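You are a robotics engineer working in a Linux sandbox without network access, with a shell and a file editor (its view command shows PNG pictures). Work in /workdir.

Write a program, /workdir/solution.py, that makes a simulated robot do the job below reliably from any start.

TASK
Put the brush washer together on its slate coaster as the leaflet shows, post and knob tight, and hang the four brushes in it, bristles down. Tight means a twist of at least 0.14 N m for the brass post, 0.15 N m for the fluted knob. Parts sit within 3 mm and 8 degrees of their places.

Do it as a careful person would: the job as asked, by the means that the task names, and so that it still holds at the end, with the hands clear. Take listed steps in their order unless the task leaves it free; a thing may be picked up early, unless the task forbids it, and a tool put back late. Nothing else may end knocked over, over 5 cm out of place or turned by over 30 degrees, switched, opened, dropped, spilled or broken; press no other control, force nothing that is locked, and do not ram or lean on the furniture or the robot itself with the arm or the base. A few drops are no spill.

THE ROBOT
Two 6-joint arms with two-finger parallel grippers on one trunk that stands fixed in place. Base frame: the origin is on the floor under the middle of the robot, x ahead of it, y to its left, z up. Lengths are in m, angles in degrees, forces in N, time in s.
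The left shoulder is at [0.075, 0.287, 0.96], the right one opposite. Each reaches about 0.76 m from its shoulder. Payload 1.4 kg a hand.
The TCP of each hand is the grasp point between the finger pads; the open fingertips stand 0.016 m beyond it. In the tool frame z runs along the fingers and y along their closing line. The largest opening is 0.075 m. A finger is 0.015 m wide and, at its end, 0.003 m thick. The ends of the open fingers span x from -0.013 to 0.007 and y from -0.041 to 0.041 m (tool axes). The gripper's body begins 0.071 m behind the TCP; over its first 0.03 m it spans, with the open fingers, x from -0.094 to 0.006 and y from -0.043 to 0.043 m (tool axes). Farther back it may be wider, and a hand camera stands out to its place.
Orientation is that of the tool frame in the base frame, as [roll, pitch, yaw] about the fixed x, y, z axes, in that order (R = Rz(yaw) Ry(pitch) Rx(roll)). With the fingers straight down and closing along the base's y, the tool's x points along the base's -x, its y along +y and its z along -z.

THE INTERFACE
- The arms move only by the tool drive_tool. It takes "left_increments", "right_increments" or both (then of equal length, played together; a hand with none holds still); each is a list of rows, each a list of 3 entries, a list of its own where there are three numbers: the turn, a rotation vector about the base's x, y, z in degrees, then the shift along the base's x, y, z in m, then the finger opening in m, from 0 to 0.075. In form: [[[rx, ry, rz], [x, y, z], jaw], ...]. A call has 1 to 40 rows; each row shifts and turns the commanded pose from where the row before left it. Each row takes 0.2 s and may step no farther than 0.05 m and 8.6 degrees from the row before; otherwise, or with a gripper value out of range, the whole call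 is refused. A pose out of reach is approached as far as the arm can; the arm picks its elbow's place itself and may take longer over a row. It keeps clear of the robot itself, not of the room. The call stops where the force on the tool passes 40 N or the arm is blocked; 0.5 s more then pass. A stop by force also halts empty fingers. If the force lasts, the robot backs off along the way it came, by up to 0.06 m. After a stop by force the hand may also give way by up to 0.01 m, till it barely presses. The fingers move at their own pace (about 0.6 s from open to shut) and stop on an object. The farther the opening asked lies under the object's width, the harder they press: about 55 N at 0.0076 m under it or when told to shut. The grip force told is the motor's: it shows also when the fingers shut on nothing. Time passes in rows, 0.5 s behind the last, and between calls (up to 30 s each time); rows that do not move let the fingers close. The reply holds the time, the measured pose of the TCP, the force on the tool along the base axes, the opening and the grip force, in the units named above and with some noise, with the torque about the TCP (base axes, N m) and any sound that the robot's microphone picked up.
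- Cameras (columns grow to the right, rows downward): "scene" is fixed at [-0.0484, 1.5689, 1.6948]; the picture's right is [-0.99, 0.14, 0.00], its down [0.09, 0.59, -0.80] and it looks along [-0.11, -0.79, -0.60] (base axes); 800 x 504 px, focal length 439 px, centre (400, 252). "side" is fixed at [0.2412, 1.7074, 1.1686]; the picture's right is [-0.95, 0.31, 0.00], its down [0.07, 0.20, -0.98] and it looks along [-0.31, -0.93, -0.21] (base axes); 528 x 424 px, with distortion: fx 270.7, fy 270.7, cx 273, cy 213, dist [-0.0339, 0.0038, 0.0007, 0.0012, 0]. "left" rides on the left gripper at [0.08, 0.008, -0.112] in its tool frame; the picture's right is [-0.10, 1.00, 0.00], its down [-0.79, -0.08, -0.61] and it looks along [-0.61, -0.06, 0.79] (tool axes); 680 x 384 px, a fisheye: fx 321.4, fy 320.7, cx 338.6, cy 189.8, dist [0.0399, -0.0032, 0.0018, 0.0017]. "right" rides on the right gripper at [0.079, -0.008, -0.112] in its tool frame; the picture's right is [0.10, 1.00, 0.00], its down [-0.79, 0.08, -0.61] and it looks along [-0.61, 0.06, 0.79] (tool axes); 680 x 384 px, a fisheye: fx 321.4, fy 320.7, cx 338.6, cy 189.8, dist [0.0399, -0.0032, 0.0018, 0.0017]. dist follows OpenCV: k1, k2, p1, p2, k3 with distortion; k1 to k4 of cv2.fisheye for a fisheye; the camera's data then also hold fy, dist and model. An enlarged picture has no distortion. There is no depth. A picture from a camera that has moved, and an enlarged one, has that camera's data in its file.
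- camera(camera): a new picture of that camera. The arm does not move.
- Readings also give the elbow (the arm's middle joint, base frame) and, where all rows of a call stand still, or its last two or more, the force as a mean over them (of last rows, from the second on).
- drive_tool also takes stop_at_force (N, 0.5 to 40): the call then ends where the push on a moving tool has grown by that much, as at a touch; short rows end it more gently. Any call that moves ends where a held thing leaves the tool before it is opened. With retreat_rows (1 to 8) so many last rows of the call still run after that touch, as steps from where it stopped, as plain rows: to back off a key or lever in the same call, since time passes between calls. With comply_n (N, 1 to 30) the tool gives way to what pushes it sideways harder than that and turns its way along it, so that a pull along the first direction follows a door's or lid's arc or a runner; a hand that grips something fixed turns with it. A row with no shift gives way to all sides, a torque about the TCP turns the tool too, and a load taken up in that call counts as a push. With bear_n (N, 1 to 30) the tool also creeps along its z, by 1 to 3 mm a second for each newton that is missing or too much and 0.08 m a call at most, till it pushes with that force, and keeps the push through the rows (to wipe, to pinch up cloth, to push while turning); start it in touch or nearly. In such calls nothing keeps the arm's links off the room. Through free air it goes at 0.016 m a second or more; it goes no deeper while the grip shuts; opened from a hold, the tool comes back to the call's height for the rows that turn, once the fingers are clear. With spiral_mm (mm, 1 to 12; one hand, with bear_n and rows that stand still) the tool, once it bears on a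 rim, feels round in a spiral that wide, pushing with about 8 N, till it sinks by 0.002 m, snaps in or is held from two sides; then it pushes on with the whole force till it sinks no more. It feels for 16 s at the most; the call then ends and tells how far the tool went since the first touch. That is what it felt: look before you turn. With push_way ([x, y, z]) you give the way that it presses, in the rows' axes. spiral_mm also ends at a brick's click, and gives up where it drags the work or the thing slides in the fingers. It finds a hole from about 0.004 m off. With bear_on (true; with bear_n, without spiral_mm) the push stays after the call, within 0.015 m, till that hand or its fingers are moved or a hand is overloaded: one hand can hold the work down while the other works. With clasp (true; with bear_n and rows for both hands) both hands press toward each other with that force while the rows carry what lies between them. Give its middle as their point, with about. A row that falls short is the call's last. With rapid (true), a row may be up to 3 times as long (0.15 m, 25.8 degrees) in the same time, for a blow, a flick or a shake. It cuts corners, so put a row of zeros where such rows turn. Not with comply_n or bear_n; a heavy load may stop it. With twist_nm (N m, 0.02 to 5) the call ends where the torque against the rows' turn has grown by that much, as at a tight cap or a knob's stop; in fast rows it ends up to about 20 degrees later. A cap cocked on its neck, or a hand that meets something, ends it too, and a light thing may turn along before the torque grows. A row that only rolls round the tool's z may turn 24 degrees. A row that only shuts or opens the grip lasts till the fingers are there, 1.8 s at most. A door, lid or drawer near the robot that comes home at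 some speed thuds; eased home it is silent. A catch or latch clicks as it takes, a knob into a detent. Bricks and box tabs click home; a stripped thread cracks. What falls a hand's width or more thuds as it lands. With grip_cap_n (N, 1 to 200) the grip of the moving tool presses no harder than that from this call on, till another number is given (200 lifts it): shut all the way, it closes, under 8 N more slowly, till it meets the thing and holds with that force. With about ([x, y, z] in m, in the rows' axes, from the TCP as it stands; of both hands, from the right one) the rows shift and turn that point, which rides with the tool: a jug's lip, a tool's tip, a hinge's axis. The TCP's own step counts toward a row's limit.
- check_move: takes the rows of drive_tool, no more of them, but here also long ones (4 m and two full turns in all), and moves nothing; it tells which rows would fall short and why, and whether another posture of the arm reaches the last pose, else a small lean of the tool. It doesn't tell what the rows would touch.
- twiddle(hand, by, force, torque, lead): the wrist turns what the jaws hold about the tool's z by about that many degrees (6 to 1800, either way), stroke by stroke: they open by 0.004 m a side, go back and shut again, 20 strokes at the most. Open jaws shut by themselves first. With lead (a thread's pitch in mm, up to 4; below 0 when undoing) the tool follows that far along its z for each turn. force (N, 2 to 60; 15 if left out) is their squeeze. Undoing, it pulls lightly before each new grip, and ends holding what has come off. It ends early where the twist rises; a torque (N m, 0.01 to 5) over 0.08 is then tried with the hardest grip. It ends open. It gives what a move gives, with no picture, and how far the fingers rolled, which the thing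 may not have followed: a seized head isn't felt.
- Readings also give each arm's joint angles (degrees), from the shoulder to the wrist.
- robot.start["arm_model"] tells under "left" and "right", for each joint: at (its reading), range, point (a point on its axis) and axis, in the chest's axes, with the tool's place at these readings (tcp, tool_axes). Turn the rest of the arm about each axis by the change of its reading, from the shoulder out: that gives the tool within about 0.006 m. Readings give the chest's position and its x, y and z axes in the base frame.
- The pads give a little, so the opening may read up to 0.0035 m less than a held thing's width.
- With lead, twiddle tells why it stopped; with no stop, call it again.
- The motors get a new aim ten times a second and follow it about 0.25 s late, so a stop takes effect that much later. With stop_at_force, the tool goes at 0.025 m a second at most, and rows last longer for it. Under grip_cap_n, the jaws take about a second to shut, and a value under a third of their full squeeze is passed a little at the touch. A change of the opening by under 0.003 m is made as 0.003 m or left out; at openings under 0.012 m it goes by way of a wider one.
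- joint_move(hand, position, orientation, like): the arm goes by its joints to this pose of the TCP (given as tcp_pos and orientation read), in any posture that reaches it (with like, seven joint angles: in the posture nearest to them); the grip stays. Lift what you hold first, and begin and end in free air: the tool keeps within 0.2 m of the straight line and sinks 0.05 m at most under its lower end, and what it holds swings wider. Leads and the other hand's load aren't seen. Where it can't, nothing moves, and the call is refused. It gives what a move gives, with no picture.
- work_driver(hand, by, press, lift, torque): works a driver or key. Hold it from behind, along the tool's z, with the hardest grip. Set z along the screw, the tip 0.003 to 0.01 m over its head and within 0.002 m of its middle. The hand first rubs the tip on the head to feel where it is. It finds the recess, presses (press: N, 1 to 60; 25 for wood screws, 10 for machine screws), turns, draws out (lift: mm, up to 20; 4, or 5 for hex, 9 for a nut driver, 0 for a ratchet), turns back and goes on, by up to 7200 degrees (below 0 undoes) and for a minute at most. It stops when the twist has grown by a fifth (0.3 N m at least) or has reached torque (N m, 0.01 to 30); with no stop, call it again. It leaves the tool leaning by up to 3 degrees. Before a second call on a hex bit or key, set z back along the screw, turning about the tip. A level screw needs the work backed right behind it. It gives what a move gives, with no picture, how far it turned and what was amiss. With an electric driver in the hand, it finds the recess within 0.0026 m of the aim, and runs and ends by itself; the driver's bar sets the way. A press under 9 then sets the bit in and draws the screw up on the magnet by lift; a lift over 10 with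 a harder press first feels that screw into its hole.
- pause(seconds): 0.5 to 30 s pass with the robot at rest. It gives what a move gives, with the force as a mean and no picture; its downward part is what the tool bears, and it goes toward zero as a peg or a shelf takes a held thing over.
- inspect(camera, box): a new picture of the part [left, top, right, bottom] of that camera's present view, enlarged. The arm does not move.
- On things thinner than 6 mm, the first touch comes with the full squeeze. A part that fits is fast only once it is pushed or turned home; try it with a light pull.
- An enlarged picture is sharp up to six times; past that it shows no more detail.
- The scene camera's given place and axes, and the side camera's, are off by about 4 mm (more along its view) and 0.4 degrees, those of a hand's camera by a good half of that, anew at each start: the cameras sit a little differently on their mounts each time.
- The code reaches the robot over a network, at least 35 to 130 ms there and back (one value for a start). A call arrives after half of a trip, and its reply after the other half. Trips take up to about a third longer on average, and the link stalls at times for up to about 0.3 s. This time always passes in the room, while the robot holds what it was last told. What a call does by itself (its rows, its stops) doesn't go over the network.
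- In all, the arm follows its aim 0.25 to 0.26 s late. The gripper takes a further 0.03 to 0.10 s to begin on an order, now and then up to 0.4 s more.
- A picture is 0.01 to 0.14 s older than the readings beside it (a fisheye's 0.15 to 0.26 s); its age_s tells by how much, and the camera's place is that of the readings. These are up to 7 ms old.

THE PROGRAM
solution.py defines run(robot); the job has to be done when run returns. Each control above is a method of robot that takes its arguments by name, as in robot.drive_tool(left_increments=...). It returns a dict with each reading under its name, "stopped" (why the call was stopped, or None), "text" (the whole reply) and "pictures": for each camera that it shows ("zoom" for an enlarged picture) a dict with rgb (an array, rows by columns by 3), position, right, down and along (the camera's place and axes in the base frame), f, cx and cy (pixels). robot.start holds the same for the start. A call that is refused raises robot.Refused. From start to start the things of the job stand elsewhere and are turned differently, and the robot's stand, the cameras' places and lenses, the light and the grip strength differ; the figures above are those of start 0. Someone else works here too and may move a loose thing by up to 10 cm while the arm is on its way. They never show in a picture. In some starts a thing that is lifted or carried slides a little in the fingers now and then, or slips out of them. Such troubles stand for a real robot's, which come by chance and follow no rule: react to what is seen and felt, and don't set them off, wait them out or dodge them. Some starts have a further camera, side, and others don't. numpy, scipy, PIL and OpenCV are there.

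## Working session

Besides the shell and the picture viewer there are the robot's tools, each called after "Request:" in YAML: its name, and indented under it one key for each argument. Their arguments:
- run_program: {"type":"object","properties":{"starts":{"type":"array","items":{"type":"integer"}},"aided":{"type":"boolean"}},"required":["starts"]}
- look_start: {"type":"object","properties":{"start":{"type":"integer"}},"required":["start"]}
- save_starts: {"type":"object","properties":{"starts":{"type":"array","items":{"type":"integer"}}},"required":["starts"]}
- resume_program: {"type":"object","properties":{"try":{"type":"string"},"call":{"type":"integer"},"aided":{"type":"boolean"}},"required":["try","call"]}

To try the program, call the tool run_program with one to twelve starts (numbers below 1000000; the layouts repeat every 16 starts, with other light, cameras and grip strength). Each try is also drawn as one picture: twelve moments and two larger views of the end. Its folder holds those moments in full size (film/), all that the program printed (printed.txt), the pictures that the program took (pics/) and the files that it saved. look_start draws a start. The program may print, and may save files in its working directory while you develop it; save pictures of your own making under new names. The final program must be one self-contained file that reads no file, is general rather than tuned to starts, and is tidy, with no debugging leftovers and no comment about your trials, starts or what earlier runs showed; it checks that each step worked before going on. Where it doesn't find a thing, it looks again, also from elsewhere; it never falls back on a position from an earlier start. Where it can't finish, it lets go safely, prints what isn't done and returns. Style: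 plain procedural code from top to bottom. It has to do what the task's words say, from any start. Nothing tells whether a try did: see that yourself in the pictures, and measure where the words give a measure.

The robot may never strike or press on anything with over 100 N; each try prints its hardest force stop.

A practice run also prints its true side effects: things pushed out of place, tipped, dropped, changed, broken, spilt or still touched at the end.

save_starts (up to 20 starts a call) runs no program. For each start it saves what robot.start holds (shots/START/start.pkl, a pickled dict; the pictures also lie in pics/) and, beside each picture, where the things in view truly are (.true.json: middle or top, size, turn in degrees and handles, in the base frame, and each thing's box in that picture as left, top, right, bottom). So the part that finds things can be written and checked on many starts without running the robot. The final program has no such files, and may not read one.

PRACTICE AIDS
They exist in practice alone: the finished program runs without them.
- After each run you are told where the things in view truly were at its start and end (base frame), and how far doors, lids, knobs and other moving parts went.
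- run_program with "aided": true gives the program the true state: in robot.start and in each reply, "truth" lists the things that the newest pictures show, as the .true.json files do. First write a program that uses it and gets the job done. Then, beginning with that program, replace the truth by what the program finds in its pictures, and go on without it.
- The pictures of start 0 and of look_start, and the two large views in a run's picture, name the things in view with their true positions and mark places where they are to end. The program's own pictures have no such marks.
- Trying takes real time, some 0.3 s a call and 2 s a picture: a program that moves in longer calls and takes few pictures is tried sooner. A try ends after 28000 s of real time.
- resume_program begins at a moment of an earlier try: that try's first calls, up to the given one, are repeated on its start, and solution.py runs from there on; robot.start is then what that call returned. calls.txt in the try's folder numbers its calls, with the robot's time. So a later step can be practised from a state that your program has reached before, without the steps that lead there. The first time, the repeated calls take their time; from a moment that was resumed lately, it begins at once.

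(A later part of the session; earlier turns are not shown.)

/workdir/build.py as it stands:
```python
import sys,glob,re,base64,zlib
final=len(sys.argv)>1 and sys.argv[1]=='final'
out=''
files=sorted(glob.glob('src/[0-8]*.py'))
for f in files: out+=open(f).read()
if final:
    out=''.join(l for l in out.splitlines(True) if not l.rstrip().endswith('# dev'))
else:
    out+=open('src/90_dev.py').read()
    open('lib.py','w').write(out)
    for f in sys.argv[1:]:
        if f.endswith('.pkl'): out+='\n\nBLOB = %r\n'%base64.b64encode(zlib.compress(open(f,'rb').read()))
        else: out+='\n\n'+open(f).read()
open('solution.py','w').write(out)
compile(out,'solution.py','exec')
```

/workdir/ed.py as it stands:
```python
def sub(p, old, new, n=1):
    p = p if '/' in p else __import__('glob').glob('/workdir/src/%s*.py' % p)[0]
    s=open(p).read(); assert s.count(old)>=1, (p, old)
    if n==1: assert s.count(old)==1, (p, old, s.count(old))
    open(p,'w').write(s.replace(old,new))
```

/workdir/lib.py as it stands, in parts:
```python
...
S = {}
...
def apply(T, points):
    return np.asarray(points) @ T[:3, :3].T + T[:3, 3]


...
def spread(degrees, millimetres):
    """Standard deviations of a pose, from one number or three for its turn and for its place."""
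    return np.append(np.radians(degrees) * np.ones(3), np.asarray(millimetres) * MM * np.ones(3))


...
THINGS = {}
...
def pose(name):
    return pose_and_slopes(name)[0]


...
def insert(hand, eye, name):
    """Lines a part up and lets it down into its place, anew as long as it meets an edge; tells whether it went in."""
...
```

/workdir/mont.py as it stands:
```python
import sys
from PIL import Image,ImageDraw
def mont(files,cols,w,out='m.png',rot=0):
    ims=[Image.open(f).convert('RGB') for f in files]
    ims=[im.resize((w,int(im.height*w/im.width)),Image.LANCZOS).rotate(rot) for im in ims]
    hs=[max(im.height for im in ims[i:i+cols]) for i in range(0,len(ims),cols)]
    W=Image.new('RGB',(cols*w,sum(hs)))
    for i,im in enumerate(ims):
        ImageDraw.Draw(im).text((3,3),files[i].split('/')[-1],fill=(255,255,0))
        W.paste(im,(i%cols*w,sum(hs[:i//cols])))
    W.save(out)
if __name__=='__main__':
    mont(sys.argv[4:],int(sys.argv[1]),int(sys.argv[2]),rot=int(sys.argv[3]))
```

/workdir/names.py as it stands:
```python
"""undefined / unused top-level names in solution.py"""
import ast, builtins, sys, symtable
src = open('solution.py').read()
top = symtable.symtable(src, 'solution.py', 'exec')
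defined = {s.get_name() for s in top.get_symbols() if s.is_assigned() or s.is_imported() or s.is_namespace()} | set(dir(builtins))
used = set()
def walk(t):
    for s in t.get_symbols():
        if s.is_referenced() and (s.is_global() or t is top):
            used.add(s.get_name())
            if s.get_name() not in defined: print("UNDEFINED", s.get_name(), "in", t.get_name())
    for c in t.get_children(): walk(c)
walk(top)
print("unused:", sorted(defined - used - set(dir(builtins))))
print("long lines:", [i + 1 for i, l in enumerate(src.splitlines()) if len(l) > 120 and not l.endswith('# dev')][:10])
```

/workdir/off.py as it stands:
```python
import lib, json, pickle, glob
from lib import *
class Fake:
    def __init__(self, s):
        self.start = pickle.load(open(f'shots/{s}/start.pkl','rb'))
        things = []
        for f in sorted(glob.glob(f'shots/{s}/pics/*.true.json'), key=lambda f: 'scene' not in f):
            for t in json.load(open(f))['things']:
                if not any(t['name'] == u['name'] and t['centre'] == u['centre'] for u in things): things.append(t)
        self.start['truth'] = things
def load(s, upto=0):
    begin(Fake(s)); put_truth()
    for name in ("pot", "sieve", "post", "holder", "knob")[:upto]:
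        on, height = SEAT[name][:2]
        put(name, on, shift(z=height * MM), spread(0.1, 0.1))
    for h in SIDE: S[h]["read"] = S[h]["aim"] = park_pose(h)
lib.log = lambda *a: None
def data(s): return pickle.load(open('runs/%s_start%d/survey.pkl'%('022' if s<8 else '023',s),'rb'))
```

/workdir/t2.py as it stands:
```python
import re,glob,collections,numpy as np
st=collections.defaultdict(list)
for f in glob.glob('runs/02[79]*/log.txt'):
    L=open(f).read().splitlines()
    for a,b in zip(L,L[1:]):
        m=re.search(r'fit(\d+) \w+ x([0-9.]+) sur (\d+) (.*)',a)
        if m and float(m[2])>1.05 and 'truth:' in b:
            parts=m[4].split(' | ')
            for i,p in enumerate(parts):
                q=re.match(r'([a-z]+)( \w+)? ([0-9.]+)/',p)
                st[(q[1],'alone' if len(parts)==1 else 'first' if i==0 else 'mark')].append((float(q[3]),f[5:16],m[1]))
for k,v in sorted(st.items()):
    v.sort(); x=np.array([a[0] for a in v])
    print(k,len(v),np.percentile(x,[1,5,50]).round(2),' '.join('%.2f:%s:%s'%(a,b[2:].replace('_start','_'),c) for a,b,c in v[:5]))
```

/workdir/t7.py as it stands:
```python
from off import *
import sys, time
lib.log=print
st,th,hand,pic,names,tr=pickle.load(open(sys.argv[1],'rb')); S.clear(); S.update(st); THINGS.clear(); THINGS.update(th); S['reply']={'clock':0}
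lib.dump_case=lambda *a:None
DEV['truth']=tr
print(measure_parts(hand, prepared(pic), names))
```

View /workdir/m.png

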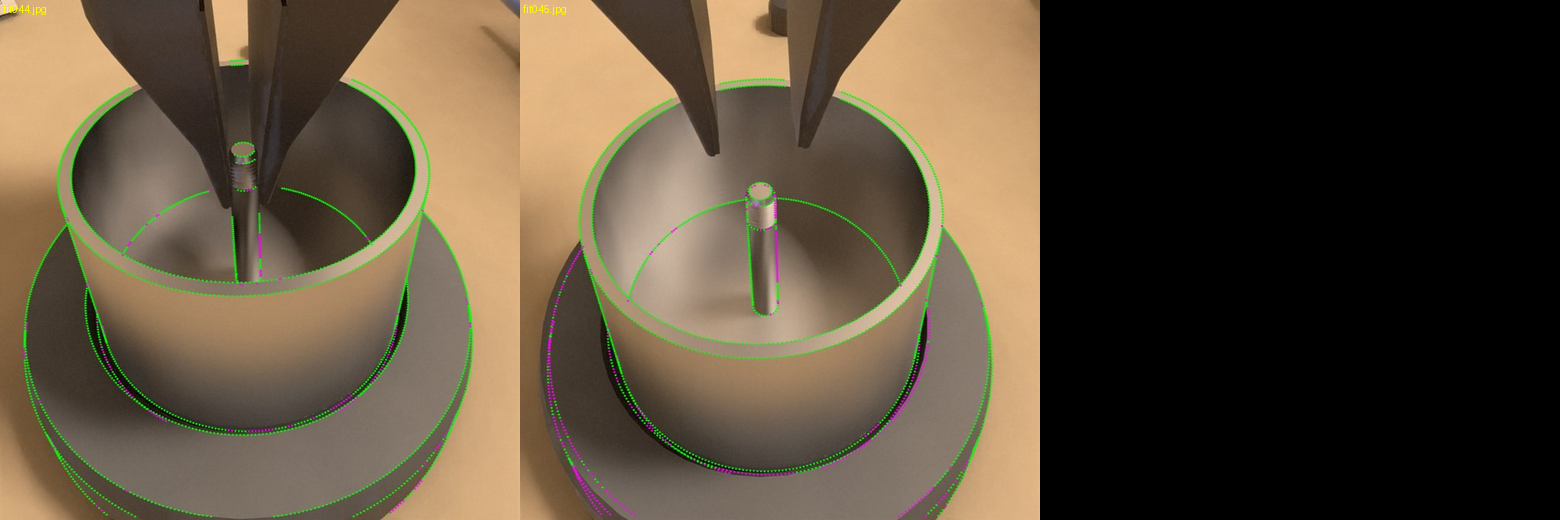

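```bash
cd /workdir/tmp && rm -f fit* && PYTHONPATH=$PYTHONPATH:.. python3 ../t7.py ../runs/029_start37/case005.pkl | cut -c1-200; cd ..; python3 t2.py | cut -c1-150; grep -h "placed" runs/029*/log.txt | awk '{print $0}' | cut -c12-80 | sort | awk '{k=$2; n[k]++; if(n[k]<=12) print}' | head -70
```

```text
  fit001 left x2.6 sur 8 pot 0.92/1100 d4.3mm 0.1deg | coaster 0.50/660 d1.3mm 0.1deg
  fit002 left x2.6 sur 6 pot 0.92/1100 d4.3mm 0.1deg
         truth: pot [12.  8.  3.] z756 tilt 0/0 yaw 4.0
  fit003 left x2.6 sur 2 coaster 0.51/663 d1.1mm 0.1deg
{'pot': 0.9191590547561646}
('brush', 'alone') 572 [0.66 0.76 0.89] 0.53:7_25:125 0.65:7_22:026 0.65:7_22:163 0.65:7_24:010 0.65:7_27:010
('brush', 'first') 833 [0.69 0.77 0.92] 0.67:7_23:193 0.68:7_23:158 0.68:9_38:208 0.68:9_38:210 0.69:7_18:140
('coaster', 'alone') 25 [0.81 0.82 0.89] 0.81:7_23:006 0.82:9_28:006 0.83:7_17:006 0.86:7_16:006 0.86:7_22:011
('coaster', 'mark') 1295 [0.73 0.79 0.86] 0.68:9_35:081 0.69:7_24:035 0.70:9_35:086 0.71:9_35:085 0.71:9_35:087
('holder', 'alone') 146 [0.84 0.87 0.92] 0.79:9_28:035 0.84:7_22:079 0.84:7_23:094 0.84:7_23:095 0.85:7_22:076
('holder', 'first') 188 [0.83 0.85 0.93] 0.77:7_22:085 0.82:7_22:084 0.83:7_22:082 0.83:7_22:083 0.84:7_22:080
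('holder', 'mark') 833 [0.7  0.77 0.88] 0.55:7_22:187 0.62:9_38:172 0.62:9_38:173 0.64:9_38:174 0.68:9_38:175
('knob', 'alone') 113 [0.73 0.79 0.88] 0.63:7_21:013 0.73:9_36:090 0.75:9_36:089 0.77:7_25:094 0.77:9_36:088
('knob', 'first') 495 [0.74 0.76 0.86] 0.71:9_28:107 0.73:7_22:107 0.73:9_28:114 0.73:9_36:091 0.74:7_17:133
('post', 'alone') 123 [0.64 0.78 0.9 ] 0.58:9_31:216 0.63:9_31:215 0.66:9_31:214 0.71:7_17:007 0.74:9_37:008
('post', 'first') 481 [0.82 0.87 0.93] 0.75:7_23:078 0.75:7_23:079 0.79:7_23:076 0.81:7_23:075 0.82:7_22:062
('post', 'mark') 188 [0.7  0.79 0.92] 0.67:7_23:103 0.69:7_17:114 0.70:9_28:095 0.70:9_30:091 0.72:9_40:084
('pot', 'alone') 122 [0.81 0.85 0.93] 0.76:9_38:007 0.81:7_17:058 0.83:7_23:017 0.84:7_17:056 0.84:7_17:057
('pot', 'first') 154 [0.82 0.86 0.94] 0.79:7_23:055 0.81:7_23:054 0.83:7_23:053 0.83:7_26:042 0.84:7_17:066
('pot', 'mark') 2090 [0.8  0.86 0.94] 0.53:7_19:160 0.56:7_19:159 0.63:9_35:141 0.70:9_29:135 0.75:7_17:149
('sieve', 'alone') 124 [0.84 0.87 0.93] 0.84:7_22:043 0.84:9_35:007 0.85:7_22:044 0.86:7_23:057 0.87:7_17:067
('sieve', 'first') 209 [0.77 0.8  0.94] 0.69:7_19:076 0.74:7_23:064 0.77:7_22:050 0.77:9_28:054 0.78:7_26:053
 placed brush 1 True [ 0.22 -0.04  0.39]
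 placed brush 1 True [ 0.45 -0.19  1.33]
 placed brush 1 True [ 0.74 -0.27  1.97]
 placed brush 1 True [ 0.86 -0.34  0.53]
 placed brush 1 True [ 0.86 -0.56  0.07]
 placed brush 1 True [ 1.04 -0.56  0.23]
 placed brush 1 True [ 1.35 -0.4   0.1 ]
 placed brush 1 True [ 1.65 -0.5   0.39]
 placed brush 1 True [ 2.19 -0.7   0.72]
 placed brush 1 True [0.69 0.03 0.64]
 placed brush 1 True [0.85 0.05 0.88]
 placed brush 2 True [ 0.37 -0.37  0.15]
 placed holder True [ 0.02 -0.16  0.33]
 placed holder True [ 0.13 -0.07  0.33]
 placed holder True [ 0.28 -0.04  0.28]
 placed holder True [ 0.36 -0.53  0.19]
 placed holder True [ 0.38 -0.29  0.2 ]
 placed holder True [ 0.48 -0.46  0.28]
 placed holder True [ 0.49 -0.36  0.19]
 placed holder True [ 0.6  -0.3   0.25]
 placed holder True [ 0.72 -0.29  0.18]
 placed holder True [ 0.72 -0.33  0.23]
 placed holder True [ 0.89 -0.42  0.29]
 placed knob True [0.1  7.75 0.48]
 placed knob True [0.25 7.61 0.39]
 placed knob True [0.3  7.3  0.37]
 placed knob True [0.32 7.66 0.34]
 placed knob True [0.47 7.6  0.43]
 placed knob True [0.49 7.52 0.21]
 placed knob True [0.5  7.2  0.45]
 placed knob True [0.51 7.31 0.1 ]
 placed knob True [0.6  7.53 0.41]
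 placed knob True [0.61 7.52 0.46]
 placed knob True [0.95 7.41 0.46]
 placed post True [0.28 5.34 0.31]
 placed post True [0.29 5.41 0.42]
 placed post True [0.32 5.43 0.26]
 placed post True [0.38 5.27 0.15]
 placed post True [0.41 5.68 0.34]
 placed post True [0.45 5.3  0.27]
 placed post True [0.47 5.78 0.36]
 placed post True [0.51 5.95 0.28]
 placed post True [0.56 5.82 0.37]
 placed post True [0.6  5.85 0.4 ]
 placed post True [0.61 6.12 0.27]
 placed post True [0.69 6.08 0.2 ]
 placed pot True [0.37 0.32 0.01]
 placed pot True [0.42 0.27 0.06]
 placed pot True [0.43 0.33 0.05]
 placed pot True [0.62 0.66 0.05]
 placed pot True [0.7  0.25 0.18]
 placed pot True [0.73 0.37 0.03]
 placed pot True [0.76 0.38 0.06]
 placed pot True [0.8  0.3  0.01]
 placed pot True [0.81 0.13 0.05]
 placed pot True [1.01 0.12 0.05]
 placed pot True [1.23 0.3  0.15]
 placed sieve True [0.08 0.32 0.06]
 placed sieve True [0.23 0.53 0.03]
 placed sieve True [0.36 0.28 0.07]
 placed sieve True [0.37 0.14 0.03]
 placed sieve True [0.47 0.14 0.1 ]
 placed sieve True [0.48 0.17 0.02]
 placed sieve True [0.51 0.13 0.04]
 placed sieve True [0.53 0.16 0.03]
 placed sieve True [0.54 0.2  0.08]
 placed sieve True [0.56 0.59 0.1 ]
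 placed sieve True [0.58 0.18 0.02]
 placed sieve True [0.59 0.06 0.06]
```

```bash
cd /workdir && awk '$0 ~ /(70|71|72|73)\.[0-9]+ ?s?/' runs/029_start37/calls.txt | cut -c1-160 | head -14; python3 - <<'EOF'
import pickle,sys
sys.path.insert(0,'.')
st,th,hand,pic,names,tr=pickle.load(open('runs/029_start37/case005.pkl','rb'))
print({k:v for k,v in pic.items() if k not in('rgb',)})
EOF
```

```text
61 70.5 s drive_tool
62 71.3 s drive_tool
63 71.4 s inspect
64 72.5 s drive_tool
65 73.7 s drive_tool
66 73.8 s inspect
153 170.5 s drive_tool
154 171.4 s drive_tool
214 270.0 s inspect
215 271.5 s drive_tool
216 271.6 s inspect
217 273.0 s drive_tool
218 273.8 s drive_tool
309 370.2 s drive_tool
{'position': array([0.2913, 0.1315, 0.9389]), 'right': array([ 0.6109,  0.7913, -0.0237]), 'down': array([ 0.4656, -0.335 ,  0.8191]), 'along': array([ 0.6402, -0.5115, -0.5732]), 'f': 845.5, 'cx': 365.1, 'cy': 588.4, 'age_s': 0.261, 'grain': 0.009989134967327118}
```

```bash
cd /workdir && cat > e3.py <<'EOF'
from ed import sub
sub('10', '''import re

''', '''import re
import time

''')
sub('40', '''    """The hand camera's whole view, or an enlarged part of it around some points of the room."""
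''', '''    """The hand camera's whole view, or an enlarged part of it around some points of the room."""
    time.sleep(PICTURE_DELAY)
''')
sub('40', '''SLIDE = spread([0.15, 3, 0.15], [2, 0, 2])
''', '''SLIDE = spread([0.15, 3, 0.15], [2, 0, 2])
PICTURE_DELAY = 0.3
''')
EOF
python3 e3.py && python3 build.py && python3 names.py; cat dev/*.py | grep -c "" ; ls dev; sed -n 1,12p runs/029_start31/printed.txt | cut -c1-200
```

```text
unused: ['ConvexHull', '_', 'put_truth', 'restore', 'run']
long lines: [1924, 1939, 1943, 1952, 1977, 1996, 1997, 2003, 2006, 2016]
326
base0.py
body.py
drift.py
kin0.py
models0.py
vis0.py
x1.py
x2.py
x3.py
x4.py
x5.py
x6.py
post: the post is not in the hand as it should be
post: could not find the post
holder: no way to carry the holder
holder: no way to carry the holder
holder: no way to carry the holder
holder: no way to carry the holder
holder: no way to carry the holder
holder: no way to carry the holder
holder: no way to carry the holder
holder: no way to carry the holder
Stopped: gave up on the holder. Not done: holder, knob, brush 1, brush 2, brush 3, brush 4.
```

Request:
run_program:
  starts: [41,42,43,44,45,46,47,48,49,50,51,52]
  aided: true

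```text
start 41: the program ran to its end; ended at 767 s after 518 calls; force stops 0; side effects: none; picture: runs/031_start41/film.png
truly, at the start (base frame, m): slate coaster middle [0.446, 0.059, 0.751], turned 129.0 degrees; steel rinsing pot middle [0.361, 0.238, 0.768], turned 49.0 degrees; sieve plate middle [0.612, 0.12, 0.76], turned 94.0 degrees; brush holder middle [0.455, 0.469, 0.751], turned -110.0 degrees; wash brush middle [0.418, -0.212, 0.76], turned -65.0 degrees; wash brush middle [0.436, -0.252, 0.76], turned -65.0 degrees; wash brush middle [0.455, -0.292, 0.76], turned -65.0 degrees; wash brush middle [0.473, -0.332, 0.76], turned -65.0 degrees; brass post middle [0.484, 0.354, 0.788], turned -105.0 degrees; fluted knob middle [0.638, -0.052, 0.749], turned -134.0 degrees; brush rest middle [0.446, -0.272, 0.751], turned 25.0 degrees; post block middle [0.484, 0.354, 0.752], turned -105.0 degrees
truly, at the end (base frame, m): slate coaster middle [0.446, 0.059, 0.751], turned 128.0 degrees; steel rinsing pot middle [0.446, 0.06, 0.784], turned -39.0 degrees; sieve plate middle [0.446, 0.059, 0.78], turned 16.0 degrees; brush holder middle [0.446, 0.06, 0.863], turned -18.0 degrees; wash brush middle [0.454, 0.087, 0.872], turned -46.0 degrees; wash brush middle [0.472, 0.051, 0.872], turned -49.0 degrees; wash brush middle [0.42, 0.069, 0.872], turned -53.0 degrees; wash brush middle [0.437, 0.034, 0.872], turned -41.0 degrees; brass post middle [0.446, 0.06, 0.842], turned 117.0 degrees; fluted knob middle [0.446, 0.06, 0.883], turned 14.0 degrees; post block middle [0.475, 0.354, 0.752], turned -105.0 degrees; brush rest middle [0.445, -0.271, 0.751], turned 26.0 degrees
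The brush washer is together and the four brushes hang in it.

start 42: the program ran to its end; ended at 817 s after 534 calls; force stops 0; side effects: none; picture: runs/031_start42/film.png
truly, at the start (base frame, m): slate coaster middle [0.486, 0.087, 0.751], turned 127.0 degrees; steel rinsing pot middle [0.352, 0.265, 0.768], turned -125.0 degrees; sieve plate middle [0.498, 0.274, 0.76], turned -74.0 degrees; brush holder middle [0.41, 0.515, 0.751], turned 174.0 degrees; wash brush middle [0.504, -0.098, 0.76], turned -104.0 degrees; wash brush middle [0.493, -0.141, 0.76], turned -104.0 degrees; wash brush middle [0.482, -0.183, 0.76], turned -104.0 degrees; wash brush middle [0.471, -0.226, 0.76], turned -104.0 degrees; brass post middle [0.407, 0.41, 0.788], turned -73.0 degrees; fluted knob middle [0.315, 0.061, 0.749], turned -145.0 degrees; post block middle [0.407, 0.41, 0.752], turned -73.0 degrees; brush rest middle [0.487, -0.162, 0.751], turned -14.0 degrees; leaflet middle [0.743, 0.351, 0.873], turned -78.0 degrees
truly, at the end (base frame, m): slate coaster middle [0.486, 0.086, 0.751], turned 127.0 degrees; steel rinsing pot middle [0.485, 0.086, 0.784], turned 88.0 degrees; sieve plate middle [0.484, 0.086, 0.78], turned 135.0 degrees; brush holder middle [0.484, 0.087, 0.863], turned -152.0 degrees; wash brush middle [0.51, 0.099, 0.872], turned -70.0 degrees; wash brush middle [0.459, 0.073, 0.872], turned -67.0 degrees; wash brush middle [0.497, 0.062, 0.872], turned -72.0 degrees; wash brush middle [0.471, 0.112, 0.872], turned -69.0 degrees; brass post middle [0.485, 0.086, 0.842], turned 62.0 degrees; fluted knob middle [0.485, 0.086, 0.883], turned -68.0 degrees; post block middle [0.402, 0.408, 0.752], turned -73.0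 degrees
The brush washer is together and the four brushes hang in it.

start 43: the program ran to its end; ended at 857 s after 547 calls; force stops 0; side effects: none; picture: runs/031_start43/film.png
truly, at the start (base frame, m): slate coaster middle [0.392, -0.021, 0.751], turned -168.0 degrees; steel rinsing pot middle [0.224, 0.271, 0.768], turned 71.0 degrees; sieve plate middle [0.399, 0.2, 0.76], turned -89.0 degrees; brush holder middle [0.416, 0.463, 0.751], turned 37.0 degrees; wash brush middle [0.422, -0.223, 0.76], turned -105.0 degrees; wash brush middle [0.411, -0.266, 0.76], turned -105.0 degrees; wash brush middle [0.399, -0.308, 0.76], turned -105.0 degrees; wash brush middle [0.388, -0.351, 0.76], turned -105.0 degrees; brass post middle [0.513, 0.256, 0.788], turned -115.0 degrees; fluted knob middle [0.312, 0.115, 0.749], turned 156.0 degrees; brush rest middle [0.405, -0.287, 0.751], turned -15.0 degrees; post block middle [0.513, 0.256, 0.752], turned -115.0 degrees; leaflet middle [0.682, 0.293, 0.873], turned -87.0 degrees
truly, at the end (base frame, m): slate coaster middle [0.392, -0.021, 0.751], turned -168.0 degrees; steel rinsing pot middle [0.392, -0.021, 0.784], turned -42.0 degrees; sieve plate middle [0.392, -0.021, 0.78], turned 178.0 degrees; brush holder middle [0.393, -0.021, 0.863], turned 116.0 degrees; wash brush middle [0.38, 0.004, 0.872], turned -87.0 degrees; wash brush middle [0.418, -0.009, 0.872], turned -31.0 degrees; wash brush middle [0.405, -0.046, 0.872], turned -31.0 degrees; wash brush middle [0.367, -0.033, 0.872], turned -92.0 degrees; brass post middle [0.392, -0.021, 0.842], turned 102.0 degrees; fluted knob middle [0.392, -0.021, 0.883], turned -93.0 degrees; brush rest middle [0.405, -0.284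, 0.751], turned -13.0 degrees; post block middle [0.508, 0.257, 0.752], turned -115.0 degrees
The brush washer is together and the four brushes hang in it.

start 44: the program ran to its end; ended at 911 s after 575 calls; force stops 0; side effects: none; picture: runs/031_start44/film.png
truly, at the start (base frame, m): slate coaster middle [0.455, -0.025, 0.751], turned 94.0 degrees; steel rinsing pot middle [0.358, 0.245, 0.768], turned -5.0 degrees; sieve plate middle [0.5, 0.206, 0.76], turned -160.0 degrees; brush holder middle [0.572, 0.521, 0.751], turned -167.0 degrees; wash brush middle [0.451, -0.188, 0.76], turned -83.0 degrees; wash brush middle [0.456, -0.232, 0.76], turned -83.0 degrees; wash brush middle [0.461, -0.275, 0.76], turned -83.0 degrees; wash brush middle [0.467, -0.319, 0.76], turned -83.0 degrees; brass post middle [0.42, 0.421, 0.788], turned -115.0 degrees; fluted knob middle [0.558, 0.062, 0.749], turned -175.0 degrees; post block middle [0.42, 0.421, 0.752], turned -115.0 degrees; brush rest middle [0.459, -0.253, 0.751], turned 7.0 degrees
truly, at the end (base frame, m): slate coaster middle [0.455, -0.025, 0.751], turned 94.0 degrees; steel rinsing pot middle [0.454, -0.025, 0.784], turned 169.0 degrees; sieve plate middle [0.454, -0.025, 0.78], turned 15.0 degrees; brush holder middle [0.455, -0.025, 0.863], turned -178.0 degrees; wash brush middle [0.454, 0.003, 0.872], turned -88.0 degrees; wash brush middle [0.427, -0.025, 0.872], turned -73.0 degrees; wash brush middle [0.455, -0.052, 0.872], turned -38.0 degrees; wash brush middle [0.482, -0.023, 0.872], turned -86.0 degrees; brass post middle [0.454, -0.025, 0.842], turned 25.0 degrees; fluted knob middle [0.454, -0.025, 0.883], turned -170.0 degrees; post block middle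 [0.414, 0.419, 0.752], turned -114.0 degrees; brush rest middle [0.458, -0.253, 0.751], turned 7.0 degrees
The brush washer is together and the four brushes hang in it.

start 45: the program ran to its end; ended at 863 s after 621 calls; force stops 0; side effects: none; picture: runs/031_start45/film.png
truly, at the start (base frame, m): slate coaster middle [0.529, -0.11, 0.751], turned -69.0 degrees; steel rinsing pot middle [0.494, 0.204, 0.768], turned -176.0 degrees; sieve plate middle [0.477, 0.071, 0.76], turned 175.0 degrees; brush holder middle [0.433, 0.336, 0.751], turned 164.0 degrees; wash brush middle [0.396, -0.26, 0.76], turned -97.0 degrees; wash brush middle [0.391, -0.304, 0.76], turned -97.0 degrees; wash brush middle [0.386, -0.347, 0.76], turned -97.0 degrees; wash brush middle [0.381, -0.391, 0.76], turned -97.0 degrees; brass post middle [0.59, 0.235, 0.788], turned -83.0 degrees; fluted knob middle [0.563, 0.078, 0.749], turned -44.0 degrees; brush rest middle [0.389, -0.325, 0.751], turned -7.0 degrees; post block middle [0.59, 0.235, 0.752], turned -83.0 degrees
truly, at the end (base frame, m): slate coaster middle [0.53, -0.11, 0.751], turned -69.0 degrees; steel rinsing pot middle [0.53, -0.109, 0.784], turned 133.0 degrees; sieve plate middle [0.529, -0.109, 0.78], turned 128.0 degrees; brush holder middle [0.53, -0.109, 0.863], turned 31.0 degrees; wash brush middle [0.553, -0.094, 0.872], turned -69.0 degrees; wash brush middle [0.544, -0.132, 0.872], turned -77.0 degrees; wash brush middle [0.506, -0.123, 0.872], turned -81.0 degrees; wash brush middle [0.516, -0.085, 0.872], turned -75.0 degrees; brass post middle [0.53, -0.109, 0.842], turned -141.0 degrees; fluted knob middle [0.53, -0.109, 0.883], turned 121.0 degrees; brush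 rest middle [0.389, -0.325, 0.751], turned -7.0 degrees
The brush washer is together and the four brushes hang in it.

start 46: the program ran to its end; ended at 886 s after 607 calls; force stops 0; side effects: none; picture: runs/031_start46/film.png
truly, at the start (base frame, m): slate coaster middle [0.475, 0.067, 0.751], turned 7.0 degrees; steel rinsing pot middle [0.331, 0.259, 0.768], turned 78.0 degrees; sieve plate middle [0.56, 0.258, 0.76], turned -155.0 degrees; brush holder middle [0.39, 0.461, 0.751], turned 112.0 degrees; wash brush middle [0.487, -0.151, 0.76], turned -69.0 degrees; wash brush middle [0.503, -0.192, 0.76], turned -69.0 degrees; wash brush middle [0.519, -0.233, 0.76], turned -69.0 degrees; wash brush middle [0.535, -0.274, 0.76], turned -69.0 degrees; brass post middle [0.416, 0.361, 0.788], turned -98.0 degrees; fluted knob middle [0.422, -0.068, 0.749], turned 49.0 degrees; post block middle [0.416, 0.361, 0.752], turned -98.0 degrees; brush rest middle [0.511, -0.213, 0.751], turned 21.0 degrees
truly, at the end (base frame, m): slate coaster middle [0.475, 0.067, 0.751], turned 7.0 degrees; steel rinsing pot middle [0.475, 0.067, 0.784], turned -5.0 degrees; sieve plate middle [0.475, 0.067, 0.78], turned 119.0 degrees; brush holder middle [0.474, 0.067, 0.863], turned -148.0 degrees; wash brush middle [0.488, 0.042, 0.872], turned -29.0 degrees; wash brush middle [0.45, 0.053, 0.872], turned -67.0 degrees; wash brush middle [0.459, 0.091, 0.872], turned -42.0 degrees; wash brush middle [0.497, 0.082, 0.872], turned -29.0 degrees; brass post middle [0.475, 0.067, 0.842], turned 122.0 degrees; fluted knob middle [0.475, 0.067, 0.883], turned -162.0 degrees; post block middle [0.41, 0.361, 0.752], turned -98.0 degrees
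The brush washer is together and the four brushes hang in it.

start 47: the program ran to its end; ended at 887 s after 568 calls; force stops 0; side effects: none; picture: runs/031_start47/film.png
truly, at the start (base frame, m): slate coaster middle [0.425, 0.005, 0.751], turned -106.0 degrees; steel rinsing pot middle [0.228, 0.175, 0.768], turned -58.0 degrees; sieve plate middle [0.378, 0.208, 0.76], turned -12.0 degrees; brush holder middle [0.212, 0.33, 0.751], turned -174.0 degrees; wash brush middle [0.449, -0.187, 0.76], turned -114.0 degrees; wash brush middle [0.431, -0.227, 0.76], turned -114.0 degrees; wash brush middle [0.413, -0.268, 0.76], turned -114.0 degrees; wash brush middle [0.395, -0.308, 0.76], turned -114.0 degrees; brass post middle [0.331, 0.32, 0.788], turned -115.0 degrees; fluted knob middle [0.254, 0.021, 0.749], turned -88.0 degrees; post block middle [0.331, 0.32, 0.752], turned -115.0 degrees; brush rest middle [0.422, -0.248, 0.751], turned -24.0 degrees; leaflet middle [0.652, 0.227, 0.873], turned -85.0 degrees
truly, at the end (base frame, m): slate coaster middle [0.425, 0.005, 0.751], turned -107.0 degrees; steel rinsing pot middle [0.425, 0.005, 0.784], turned -55.0 degrees; sieve plate middle [0.425, 0.006, 0.78], turned 22.0 degrees; brush holder middle [0.425, 0.004, 0.863], turned -54.0 degrees; wash brush middle [0.402, -0.012, 0.872], turned -100.0 degrees; wash brush middle [0.44, -0.018, 0.872], turned -59.0 degrees; wash brush middle [0.447, 0.021, 0.872], turned -50.0 degrees; wash brush middle [0.409, 0.028, 0.872], turned -37.0 degrees; brass post middle [0.425, 0.005, 0.842], turned -128.0 degrees; fluted knob middle [0.425, 0.005, 0.883], turned -172.0 degrees; post block middle [0.328, 0.32, 0.752], turned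 -115.0 degrees; brush rest middle [0.423, -0.243, 0.751], turned -22.0 degrees
The brush washer is together and the four brushes hang in it.

start 48: the program ran to its end; ended at 1886 s after 1034 calls; force stops 0; side effects: none; picture: runs/031_start48/film.png
truly, at the start (base frame, m): slate coaster middle [0.388, -0.022, 0.751], turned 1.0 degrees; steel rinsing pot middle [0.593, -0.163, 0.768], turned -94.0 degrees; sieve plate middle [0.557, -0.002, 0.76], turned 24.0 degrees; brush holder middle [0.438, 0.276, 0.751], turned 58.0 degrees; wash brush middle [0.487, -0.272, 0.76], turned -97.0 degrees; wash brush middle [0.482, -0.316, 0.76], turned -97.0 degrees; wash brush middle [0.476, -0.36, 0.76], turned -97.0 degrees; wash brush middle [0.47, -0.403, 0.76], turned -97.0 degrees; brass post middle [0.599, 0.276, 0.788], turned -87.0 degrees; fluted knob middle [0.489, -0.187, 0.749], turned -84.0 degrees; brush rest middle [0.479, -0.338, 0.751], turned -7.0 degrees; post block middle [0.599, 0.276, 0.752], turned -87.0 degrees
truly, at the end (base frame, m): slate coaster middle [0.388, -0.022, 0.751], turned 1.0 degrees; steel rinsing pot middle [0.387, -0.022, 0.784], turned -130.0 degrees; sieve plate middle [0.387, -0.022, 0.78], turned -55.0 degrees; brush holder middle [0.388, -0.022, 0.863], turned 164.0 degrees; wash brush middle [0.396, 0.004, 0.872], turned -102.0 degrees; wash brush middle [0.013, -0.215, 0.052], turned -64.0 degrees; wash brush middle [0.476, -0.36, 0.76], turned -97.0 degrees; wash brush middle [0.415, -0.029, 0.872], turned -88.0 degrees; brass post middle [0.387, -0.022, 0.842], turned 168.0 degrees; brush rest middle [0.479, -0.337, 0.751], turned -7.0 degrees
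brush 3: the brush 3 is not where it was
brush 3: could not find the brush 3
brush 3: could not find the brush 3
brush 3: could not find the brush 3
brush 3: could not find the brush 3
brush 3: could not find the brush 3
brush 3: could not find the brush 3
brush 3: could not find the brush 3
Stopped: gave up on the brush 3. Not done: brush 3, brush 4.

start 49: the program ran to its end; ended at 801 s after 528 calls; force stops 0; side effects: none; picture: runs/031_start49/film.png
truly, at the start (base frame, m): slate coaster middle [0.323, 0.071, 0.751], turned 25.0 degrees; steel rinsing pot middle [0.283, 0.27, 0.768], turned 178.0 degrees; sieve plate middle [0.54, 0.122, 0.76], turned 137.0 degrees; brush holder middle [0.369, 0.433, 0.751], turned -172.0 degrees; wash brush middle [0.422, -0.112, 0.76], turned -85.0 degrees; wash brush middle [0.426, -0.156, 0.76], turned -85.0 degrees; wash brush middle [0.429, -0.2, 0.76], turned -85.0 degrees; wash brush middle [0.433, -0.244, 0.76], turned -85.0 degrees; brass post middle [0.466, 0.339, 0.788], turned -52.0 degrees; fluted knob middle [0.579, -0.057, 0.749], turned -153.0 degrees; brush rest middle [0.427, -0.178, 0.751], turned 5.0 degrees; post block middle [0.466, 0.339, 0.752], turned -52.0 degrees
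truly, at the end (base frame, m): slate coaster middle [0.323, 0.071, 0.751], turned 25.0 degrees; steel rinsing pot middle [0.322, 0.071, 0.784], turned 136.0 degrees; sieve plate middle [0.322, 0.07, 0.78], turned 64.0 degrees; brush holder middle [0.322, 0.071, 0.863], turned -81.0 degrees; wash brush middle [0.349, 0.076, 0.872], turned -61.0 degrees; wash brush middle [0.326, 0.043, 0.872], turned 7.0 degrees; wash brush middle [0.294, 0.067, 0.872], turned 15.0 degrees; wash brush middle [0.317, 0.099, 0.872], turned -25.0 degrees; brass post middle [0.322, 0.071, 0.842], turned 179.0 degrees; fluted knob middle [0.322, 0.071, 0.883], turned 8.0 degrees; post block middle [0.459, 0.338, 0.752], turned -53.0 degrees; leaflet middle [0.702, 0.439, 0.873], turned -98.0 degrees
sieve: stopped in row 6 (left hand): the held thing left the tool; the commanded pose is now the measured one
The brush washer is together and the four brushes hang in it.

start 50: the program ran to its end; ended at 823 s after 541 calls; force stops 0; side effects: none; picture: runs/031_start50/film.png
truly, at the start (base frame, m): slate coaster middle [0.35, 0.003, 0.751], turned 74.0 degrees; steel rinsing pot middle [0.304, 0.358, 0.768], turned 173.0 degrees; sieve plate middle [0.388, 0.171, 0.76], turned -73.0 degrees; brush holder middle [0.316, 0.538, 0.751], turned -95.0 degrees; wash brush middle [0.414, -0.187, 0.76], turned -85.0 degrees; wash brush middle [0.417, -0.231, 0.76], turned -85.0 degrees; wash brush middle [0.421, -0.275, 0.76], turned -85.0 degrees; wash brush middle [0.424, -0.318, 0.76], turned -85.0 degrees; brass post middle [0.432, 0.397, 0.788], turned -62.0 degrees; fluted knob middle [0.474, 0.0, 0.749], turned 1.0 degrees; brush rest middle [0.419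, -0.253, 0.751], turned 5.0 degrees; post block middle [0.432, 0.397, 0.752], turned -62.0 degrees; leaflet middle [0.608, 0.316, 0.873], turned -83.0 degrees
truly, at the end (base frame, m): slate coaster middle [0.35, 0.003, 0.751], turned 74.0 degrees; steel rinsing pot middle [0.35, 0.004, 0.784], turned -167.0 degrees; sieve plate middle [0.351, 0.004, 0.78], turned -3.0 degrees; brush holder middle [0.35, 0.004, 0.863], turned 123.0 degrees; wash brush middle [0.326, -0.01, 0.872], turned -16.0 degrees; wash brush middle [0.365, -0.02, 0.872], turned -25.0 degrees; wash brush middle [0.373, 0.02, 0.872], turned -15.0 degrees; wash brush middle [0.335, 0.029, 0.872], turned -4.0 degrees; brass post middle [0.35, 0.004, 0.842], turned -29.0 degrees; fluted knob middle [0.35, 0.004, 0.883], turned -78.0 degrees; post block middle [0.425, 0.394, 0.752], turned -63.0 degrees; brush rest middle [0.419, -0.251, 0.751], turned 5.0 degrees; leaflet middle [0.608, 0.316, 0.873], turned -83.0 degrees
The brush washer is together and the four brushes hang in it.

start 51: the program ran to its end; ended at 918 s after 629 calls; force stops 0; side effects: none; picture: runs/031_start51/film.png
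truly, at the start (base frame, m): slate coaster middle [0.238, 0.044, 0.751], turned 83.0 degrees; steel rinsing pot middle [0.227, 0.236, 0.768], turned 118.0 degrees; sieve plate middle [0.467, 0.116, 0.76], turned 8.0 degrees; brush holder middle [0.441, 0.516, 0.751], turned 179.0 degrees; wash brush middle [0.433, -0.179, 0.76], turned -97.0 degrees; wash brush middle [0.427, -0.222, 0.76], turned -97.0 degrees; wash brush middle [0.422, -0.266, 0.76], turned -97.0 degrees; wash brush middle [0.417, -0.31, 0.76], turned -97.0 degrees; brass post middle [0.34, 0.284, 0.788], turned -90.0 degrees; fluted knob middle [0.401, -0.049, 0.749], turned -168.0 degrees; post block middle [0.34, 0.284, 0.752], turned -90.0 degrees; brush rest middle [0.425, -0.244, 0.751], turned -7.0 degrees
truly, at the end (base frame, m): slate coaster middle [0.238, 0.044, 0.751], turned 82.0 degrees; steel rinsing pot middle [0.237, 0.044, 0.784], turned 59.0 degrees; sieve plate middle [0.238, 0.044, 0.78], turned -93.0 degrees; brush holder middle [0.237, 0.044, 0.863], turned -110.0 degrees; wash brush middle [0.211, 0.054, 0.872], turned 21.0 degrees; wash brush middle [0.227, 0.018, 0.872], turned 31.0 degrees; wash brush middle [0.263, 0.035, 0.872], turned 28.0 degrees; wash brush middle [0.247, 0.07, 0.872], turned 14.0 degrees; brass post middle [0.237, 0.044, 0.842], turned 178.0 degrees; fluted knob middle [0.237, 0.044, 0.883], turned -45.0 degrees; post block middle [0.337, 0.284, 0.752], turned -90.0 degrees; leaflet middle [0.646, 0.391, 0.873], turned -85.0 degrees; brush rest middle [0.424, -0.245, 0.751], turned -7.0 degrees
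post: the post does not get tight
The brush washer is together and the four brushes hang in it.

start 52: the program ran to its end; ended at 871 s after 608 calls; force stops 1, the hardest at 40 N; side effects: none; picture: runs/031_start52/film.png
truly, at the start (base frame, m): slate coaster middle [0.385, 0.06, 0.751], turned -43.0 degrees; steel rinsing pot middle [0.331, 0.241, 0.768], turned 101.0 degrees; sieve plate middle [0.472, 0.268, 0.76], turned 76.0 degrees; brush holder middle [0.361, 0.384, 0.751], turned 165.0 degrees; wash brush middle [0.554, -0.111, 0.76], turned -92.0 degrees; wash brush middle [0.552, -0.154, 0.76], turned -92.0 degrees; wash brush middle [0.55, -0.198, 0.76], turned -92.0 degrees; wash brush middle [0.548, -0.242, 0.76], turned -92.0 degrees; brass post middle [0.522, 0.371, 0.788], turned -130.0 degrees; fluted knob middle [0.601, -0.001, 0.749], turned 171.0 degrees; post block middle [0.522, 0.371, 0.752], turned -130.0 degrees; leaflet middle [0.717, 0.271, 0.873], turned -91.0 degrees; brush rest middle [0.551, -0.176, 0.751], turned -2.0 degrees
truly, at the end (base frame, m): slate coaster middle [0.384, 0.06, 0.751], turned -44.0 degrees; steel rinsing pot middle [0.384, 0.059, 0.784], turned 42.0 degrees; sieve plate middle [0.384, 0.059, 0.78], turned -12.0 degrees; brush holder middle [0.384, 0.06, 0.863], turned -85.0 degrees; wash brush middle [0.386, 0.032, 0.872], turned -23.0 degrees; wash brush middle [0.357, 0.058, 0.872], turned -28.0 degrees; wash brush middle [0.412, 0.063, 0.872], turned -69.0 degrees; wash brush middle [0.381, 0.088, 0.872], turned -18.0 degrees; brass post middle [0.384, 0.059, 0.842], turned 125.0 degrees; fluted knob middle [0.384, 0.059, 0.883], turned -33.0 degrees; post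 block middle [0.518, 0.371, 0.752], turned -130.0 degrees
brush 1: stopped in row 1 (right hand): the force on the tool passed its limit at 40 N (the readings are from after the stop); the commanded pose is now the measured one
brush 1: the brush 1 could not be put in with that grip
The brush washer is together and the four brushes hang in it.
```

```bash
cd /workdir; ./sm 031 | cut -c1-170 | grep -v "^The brush"; grep -n "CHECKPOINT brush2" runs/031_start48/log.txt; awk '/CHECKPOINT brush2/{f=1} f{print; n++} n>34{exit}' runs/031_start48/log.txt | sed -E 's/np\.(float|int)64//g; s/([0-9]\.[0-9]{3})[0-9]+/\1/g; s/  +/ /g' | cut -c1-230
```

```text
== 031_start41 [ 767|2194] 16 cases
== 031_start42 [ 817|2395] 0 cases
== 031_start43 [ 857|2406] 23 cases
== 031_start44 [ 911|2567] 15 cases
== 031_start45 [ 863|2424] 1 cases
== 031_start46 [ 886|2547] 9 cases
== 031_start47 [ 887|2495] 8 cases
== 031_start48 [1886|4911] 8 cases
[ 715|2004] TROUBLE brush 3 the brush 3 is not where it was
[ 883|2409] TROUBLE brush 3 could not find the brush 3
[1052|2822] TROUBLE brush 3 could not find the brush 3
[1221|3233] TROUBLE brush 3 could not find the brush 3
[1389|3654] TROUBLE brush 3 could not find the brush 3
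[1556|4090] TROUBLE brush 3 could not find the brush 3
[1718|4494] TROUBLE brush 3 could not find the brush 3
[1880|4902] TROUBLE brush 3 could not find the brush 3
Stopped: gave up on the brush 3. Not done: brush 3, brush 4.
== 031_start49 [ 801|2343] 25 cases
[ 119| 389] TROUBLE sieve stopped in row 6 (left hand): the held thing left the tool; the commanded pose is now the measured one
== 031_start50 [ 823|2377] 26 cases
== 031_start51 [ 918|2667] 25 cases
[ 320|1026] TROUBLE post the post does not get tight
== 031_start52 [ 871|2476] 5 cases
[ 553|1618] TROUBLE brush 1 stopped in row 1 (right hand): the force on the tool passed its limit at 40 N (the readings are from after the stop); the 
[ 567|1648] TROUBLE brush 1 the brush 1 could not be put in with that grip
465:[ 685|1914] CHECKPOINT brush2 clock 684.9
[ 685|1914] CHECKPOINT brush2 clock 684.9
[ 685|1914] rings {2: (2.149), 3: (2.489)}
[ 685|1917] plan brush 3 ((10.135), 'right', 90, (14.965)) ((9.276), 'right', 100, (-0.034))
[ 685|1917] no clear route -0.000
[ 696|1934] trim right [-0. -0. -0.] [-0.21 0.56 -0.05 0.28 -0.45 0.37]
[ 696|1939] fit134 right x3.3 sur 1 brush 3 0.95/384 d1.1mm 0.2deg
[ 696|1939] truth: brush 3 [-7. -6. -1.] z753 tilt 90/90 yaw -97.0
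[ 698|1948] fit135 right x2.6 sur 1 brush 3 0.90/474 d1.2mm 0.2deg
[ 698|1948] truth: brush 3 [-7. -6. -1.] z753 tilt 91/90 yaw -97.0
[ 702|1954] gripped brush 3 0.010 [-0.03 -0.03 -0.11 -0.1 0.39 1.06]
[ 703|1961] fit136 right x2.0 sur 1 brush 3 0.88/358 d1.2mm 0.8deg
[ 703|1961] truth: brush 3 [-7. -5. -1.] z788 tilt 90/90 yaw -97.0
[ 707|1967] trim right [2.6 0.09 1.22] [ 0.56 -0.55 0.87 -0.66 -0.09 0.9 ]
[ 707|1972] fit137 right x2.0 sur 1 brush 3 0.88/354 d0.3mm 0.1deg
[ 707|1972] truth: brush 3 [-5. -3. -0.] z781 tilt 91/91 yaw -97.0
[ 713|1986] TEXT heard: thud, thud
[ 715|1997] case007 ['brush 3'] ['0.20 s12', '0.22 s5', '0.18 s8', '0.17 s4', '0.15 s12', '0.19 s1']
[ 715|1997] fit138 right x2.9 sur 5 brush 3 0.22/387 d5.2mm 4.4deg
[ 715|2004] case008 ['brush 3'] ['0.12 s23', '0.23 s3', '0.14 s5', '0.14 s9', '0.18 s6', '0.20 s1']
[ 715|2004] fit139 right x2.6 sur 3 brush 3 0.23/362 d12.4mm 6.1deg
[ 715|2004] TROUBLE brush 3 the brush 3 is not where it was
[ 715|2004] CHECKPOINT trouble715 clock 715.4
[ 725|2019] trim right [-0.02 -0.04 -0.32] [-0.02 0.19 -0.58 0.66 -0.48 -0.38]
[ 725|2023] fit140 right x1.0 sur 2 fingers right 0.95/258 d0.1mm 0.1deg
[ 725|2024] fit141 right x1.0 sur 2 coaster 0.91/143 d3.7mm 0.3deg | brush 4 0.90/105 d4.1mm 0.4deg
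[ 725|2024] truth: coaster [-3. -4. 0.] z740 tilt 0/0 yaw 1.0 | brush 4 [-6. -6. -2.] z753 tilt 90/90 yaw -97.0
[ 729|2030] trim left [-1.93 1.15 -0.92] [ 0.02 1.05 -1.29 0.85 0.16 0.14]
[ 729|2035] fit142 left x1.0 sur 2 fingers left 0.89/258 d0.2mm 0.1deg
[ 729|2035] fit143 left x1.0 sur 2 coaster 0.81/335 d1.5mm 0.1deg | brush 4 0.61/54 d1.1mm 0.1deg
[ 729|2035] truth: coaster [-3. -4. 0.] z740 tilt 0/0 yaw 1.0 | brush 4 [-6. -6. -2.] z753 tilt 90/90 yaw -97.0
[ 732|2041] trim right [-0.62 -0.37 -0.62] [-0.19 0.41 -0.63 0.49 -0.42 0.05]
[ 732|2046] fit144 right x1.0 sur 1 fingers right 0.94/258 d0.0mm 0.0deg
[ 732|2046] fit145 right x1.0 sur 2 coaster 0.85/347 d1.5mm 0.1deg | brush 4 0.94/113 d1.6mm 0.1deg
[ 732|2046] truth: coaster [-3. -4. 0.] z740 tilt 0/0 yaw 1.0 | brush 4 [-6. -6. -2.] z753 tilt 90/90 yaw -97.0
[ 736|2053] trim left [ 0. -0. -0.] [-0.19 0.11 -0.39 0.54 -0.11 -0.15]
```

View /workdir/runs/031_start48/film.png

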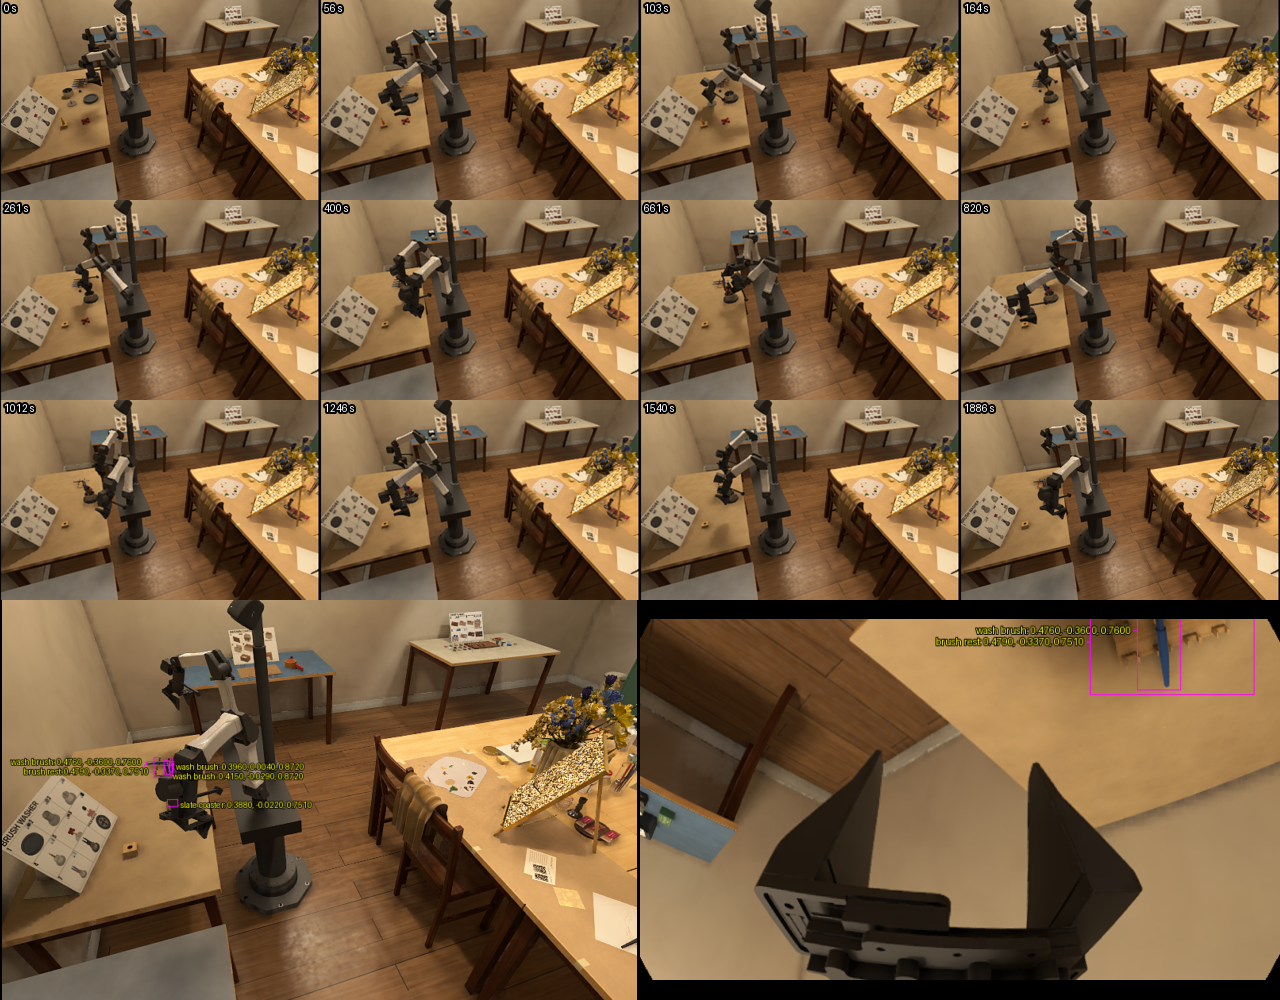

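```bash
cd /workdir && python3 mont.py 3 520 0 runs/031_start48/fit137.jpg runs/031_start48/fit138.jpg runs/031_start48/fit139.jpg; cat > t6.py <<'EOF'
from off import *
import sys, time
def ck(f):
    st,th,clock=pickle.load(open(f,'rb')); S.clear(); S.update(st); THINGS.clear(); THINGS.update(th); S['reply']={'clock':clock}
if __name__=='__main__':
    ck('runs/031_start48/ck_trouble715.pkl')
    np.set_printoptions(precision=3)
    print(pose('brush 3')); print(apply(pose('brush 3'),[(0,0,0),(0,0,.17)])); print(pose('right'))
    b=(S['bare']>0).astype(np.uint8)*255
    cv2.imwrite('m2.png', cv2.resize(b.T[::-1,::-1],None,fx=2,fy=2))
EOF
python3 t6.py; awk '$2>704 && $2<716' runs/031_start48/calls.txt; ls runs/031_start48/film | head -20; grep -h "thud" runs/*/log.txt | wc -l; grep -l "thud" runs/*/log.txt
```

```text
[[-0.007  0.139  0.99   0.178]
 [ 0.002  0.99  -0.139 -0.102]
 [-1.     0.001 -0.007  0.747]
 [ 0.     0.     0.     1.   ]]
[[ 0.178 -0.102  0.747]
 [ 0.346 -0.126  0.746]]
[[-0.977  0.149  0.151  0.304]
 [ 0.146  0.989 -0.031 -0.123]
 [-0.154 -0.008 -0.988  0.803]
 [ 0.     0.     0.     1.   ]]
449 706.8 s drive_tool
450 707.2 s inspect
451 708.3 s drive_tool
452 709.4 s drive_tool
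453 710.2 s drive_tool
454 711.1 s drive_tool
455 713.1 s drive_tool
456 714.2 s drive_tool
457 715.4 s drive_tool
458 715.9 s inspect
00_0s.png
01_56s.png
02_103s.png
03_164s.png
04_261s.png
05_400s.png
06_661s.png
07_820s.png
08_1012s.png
09_1246s.png
10_1540s.png
11_1886s.png
2
runs/020_start2/log.txt
runs/031_start48/log.txt
```

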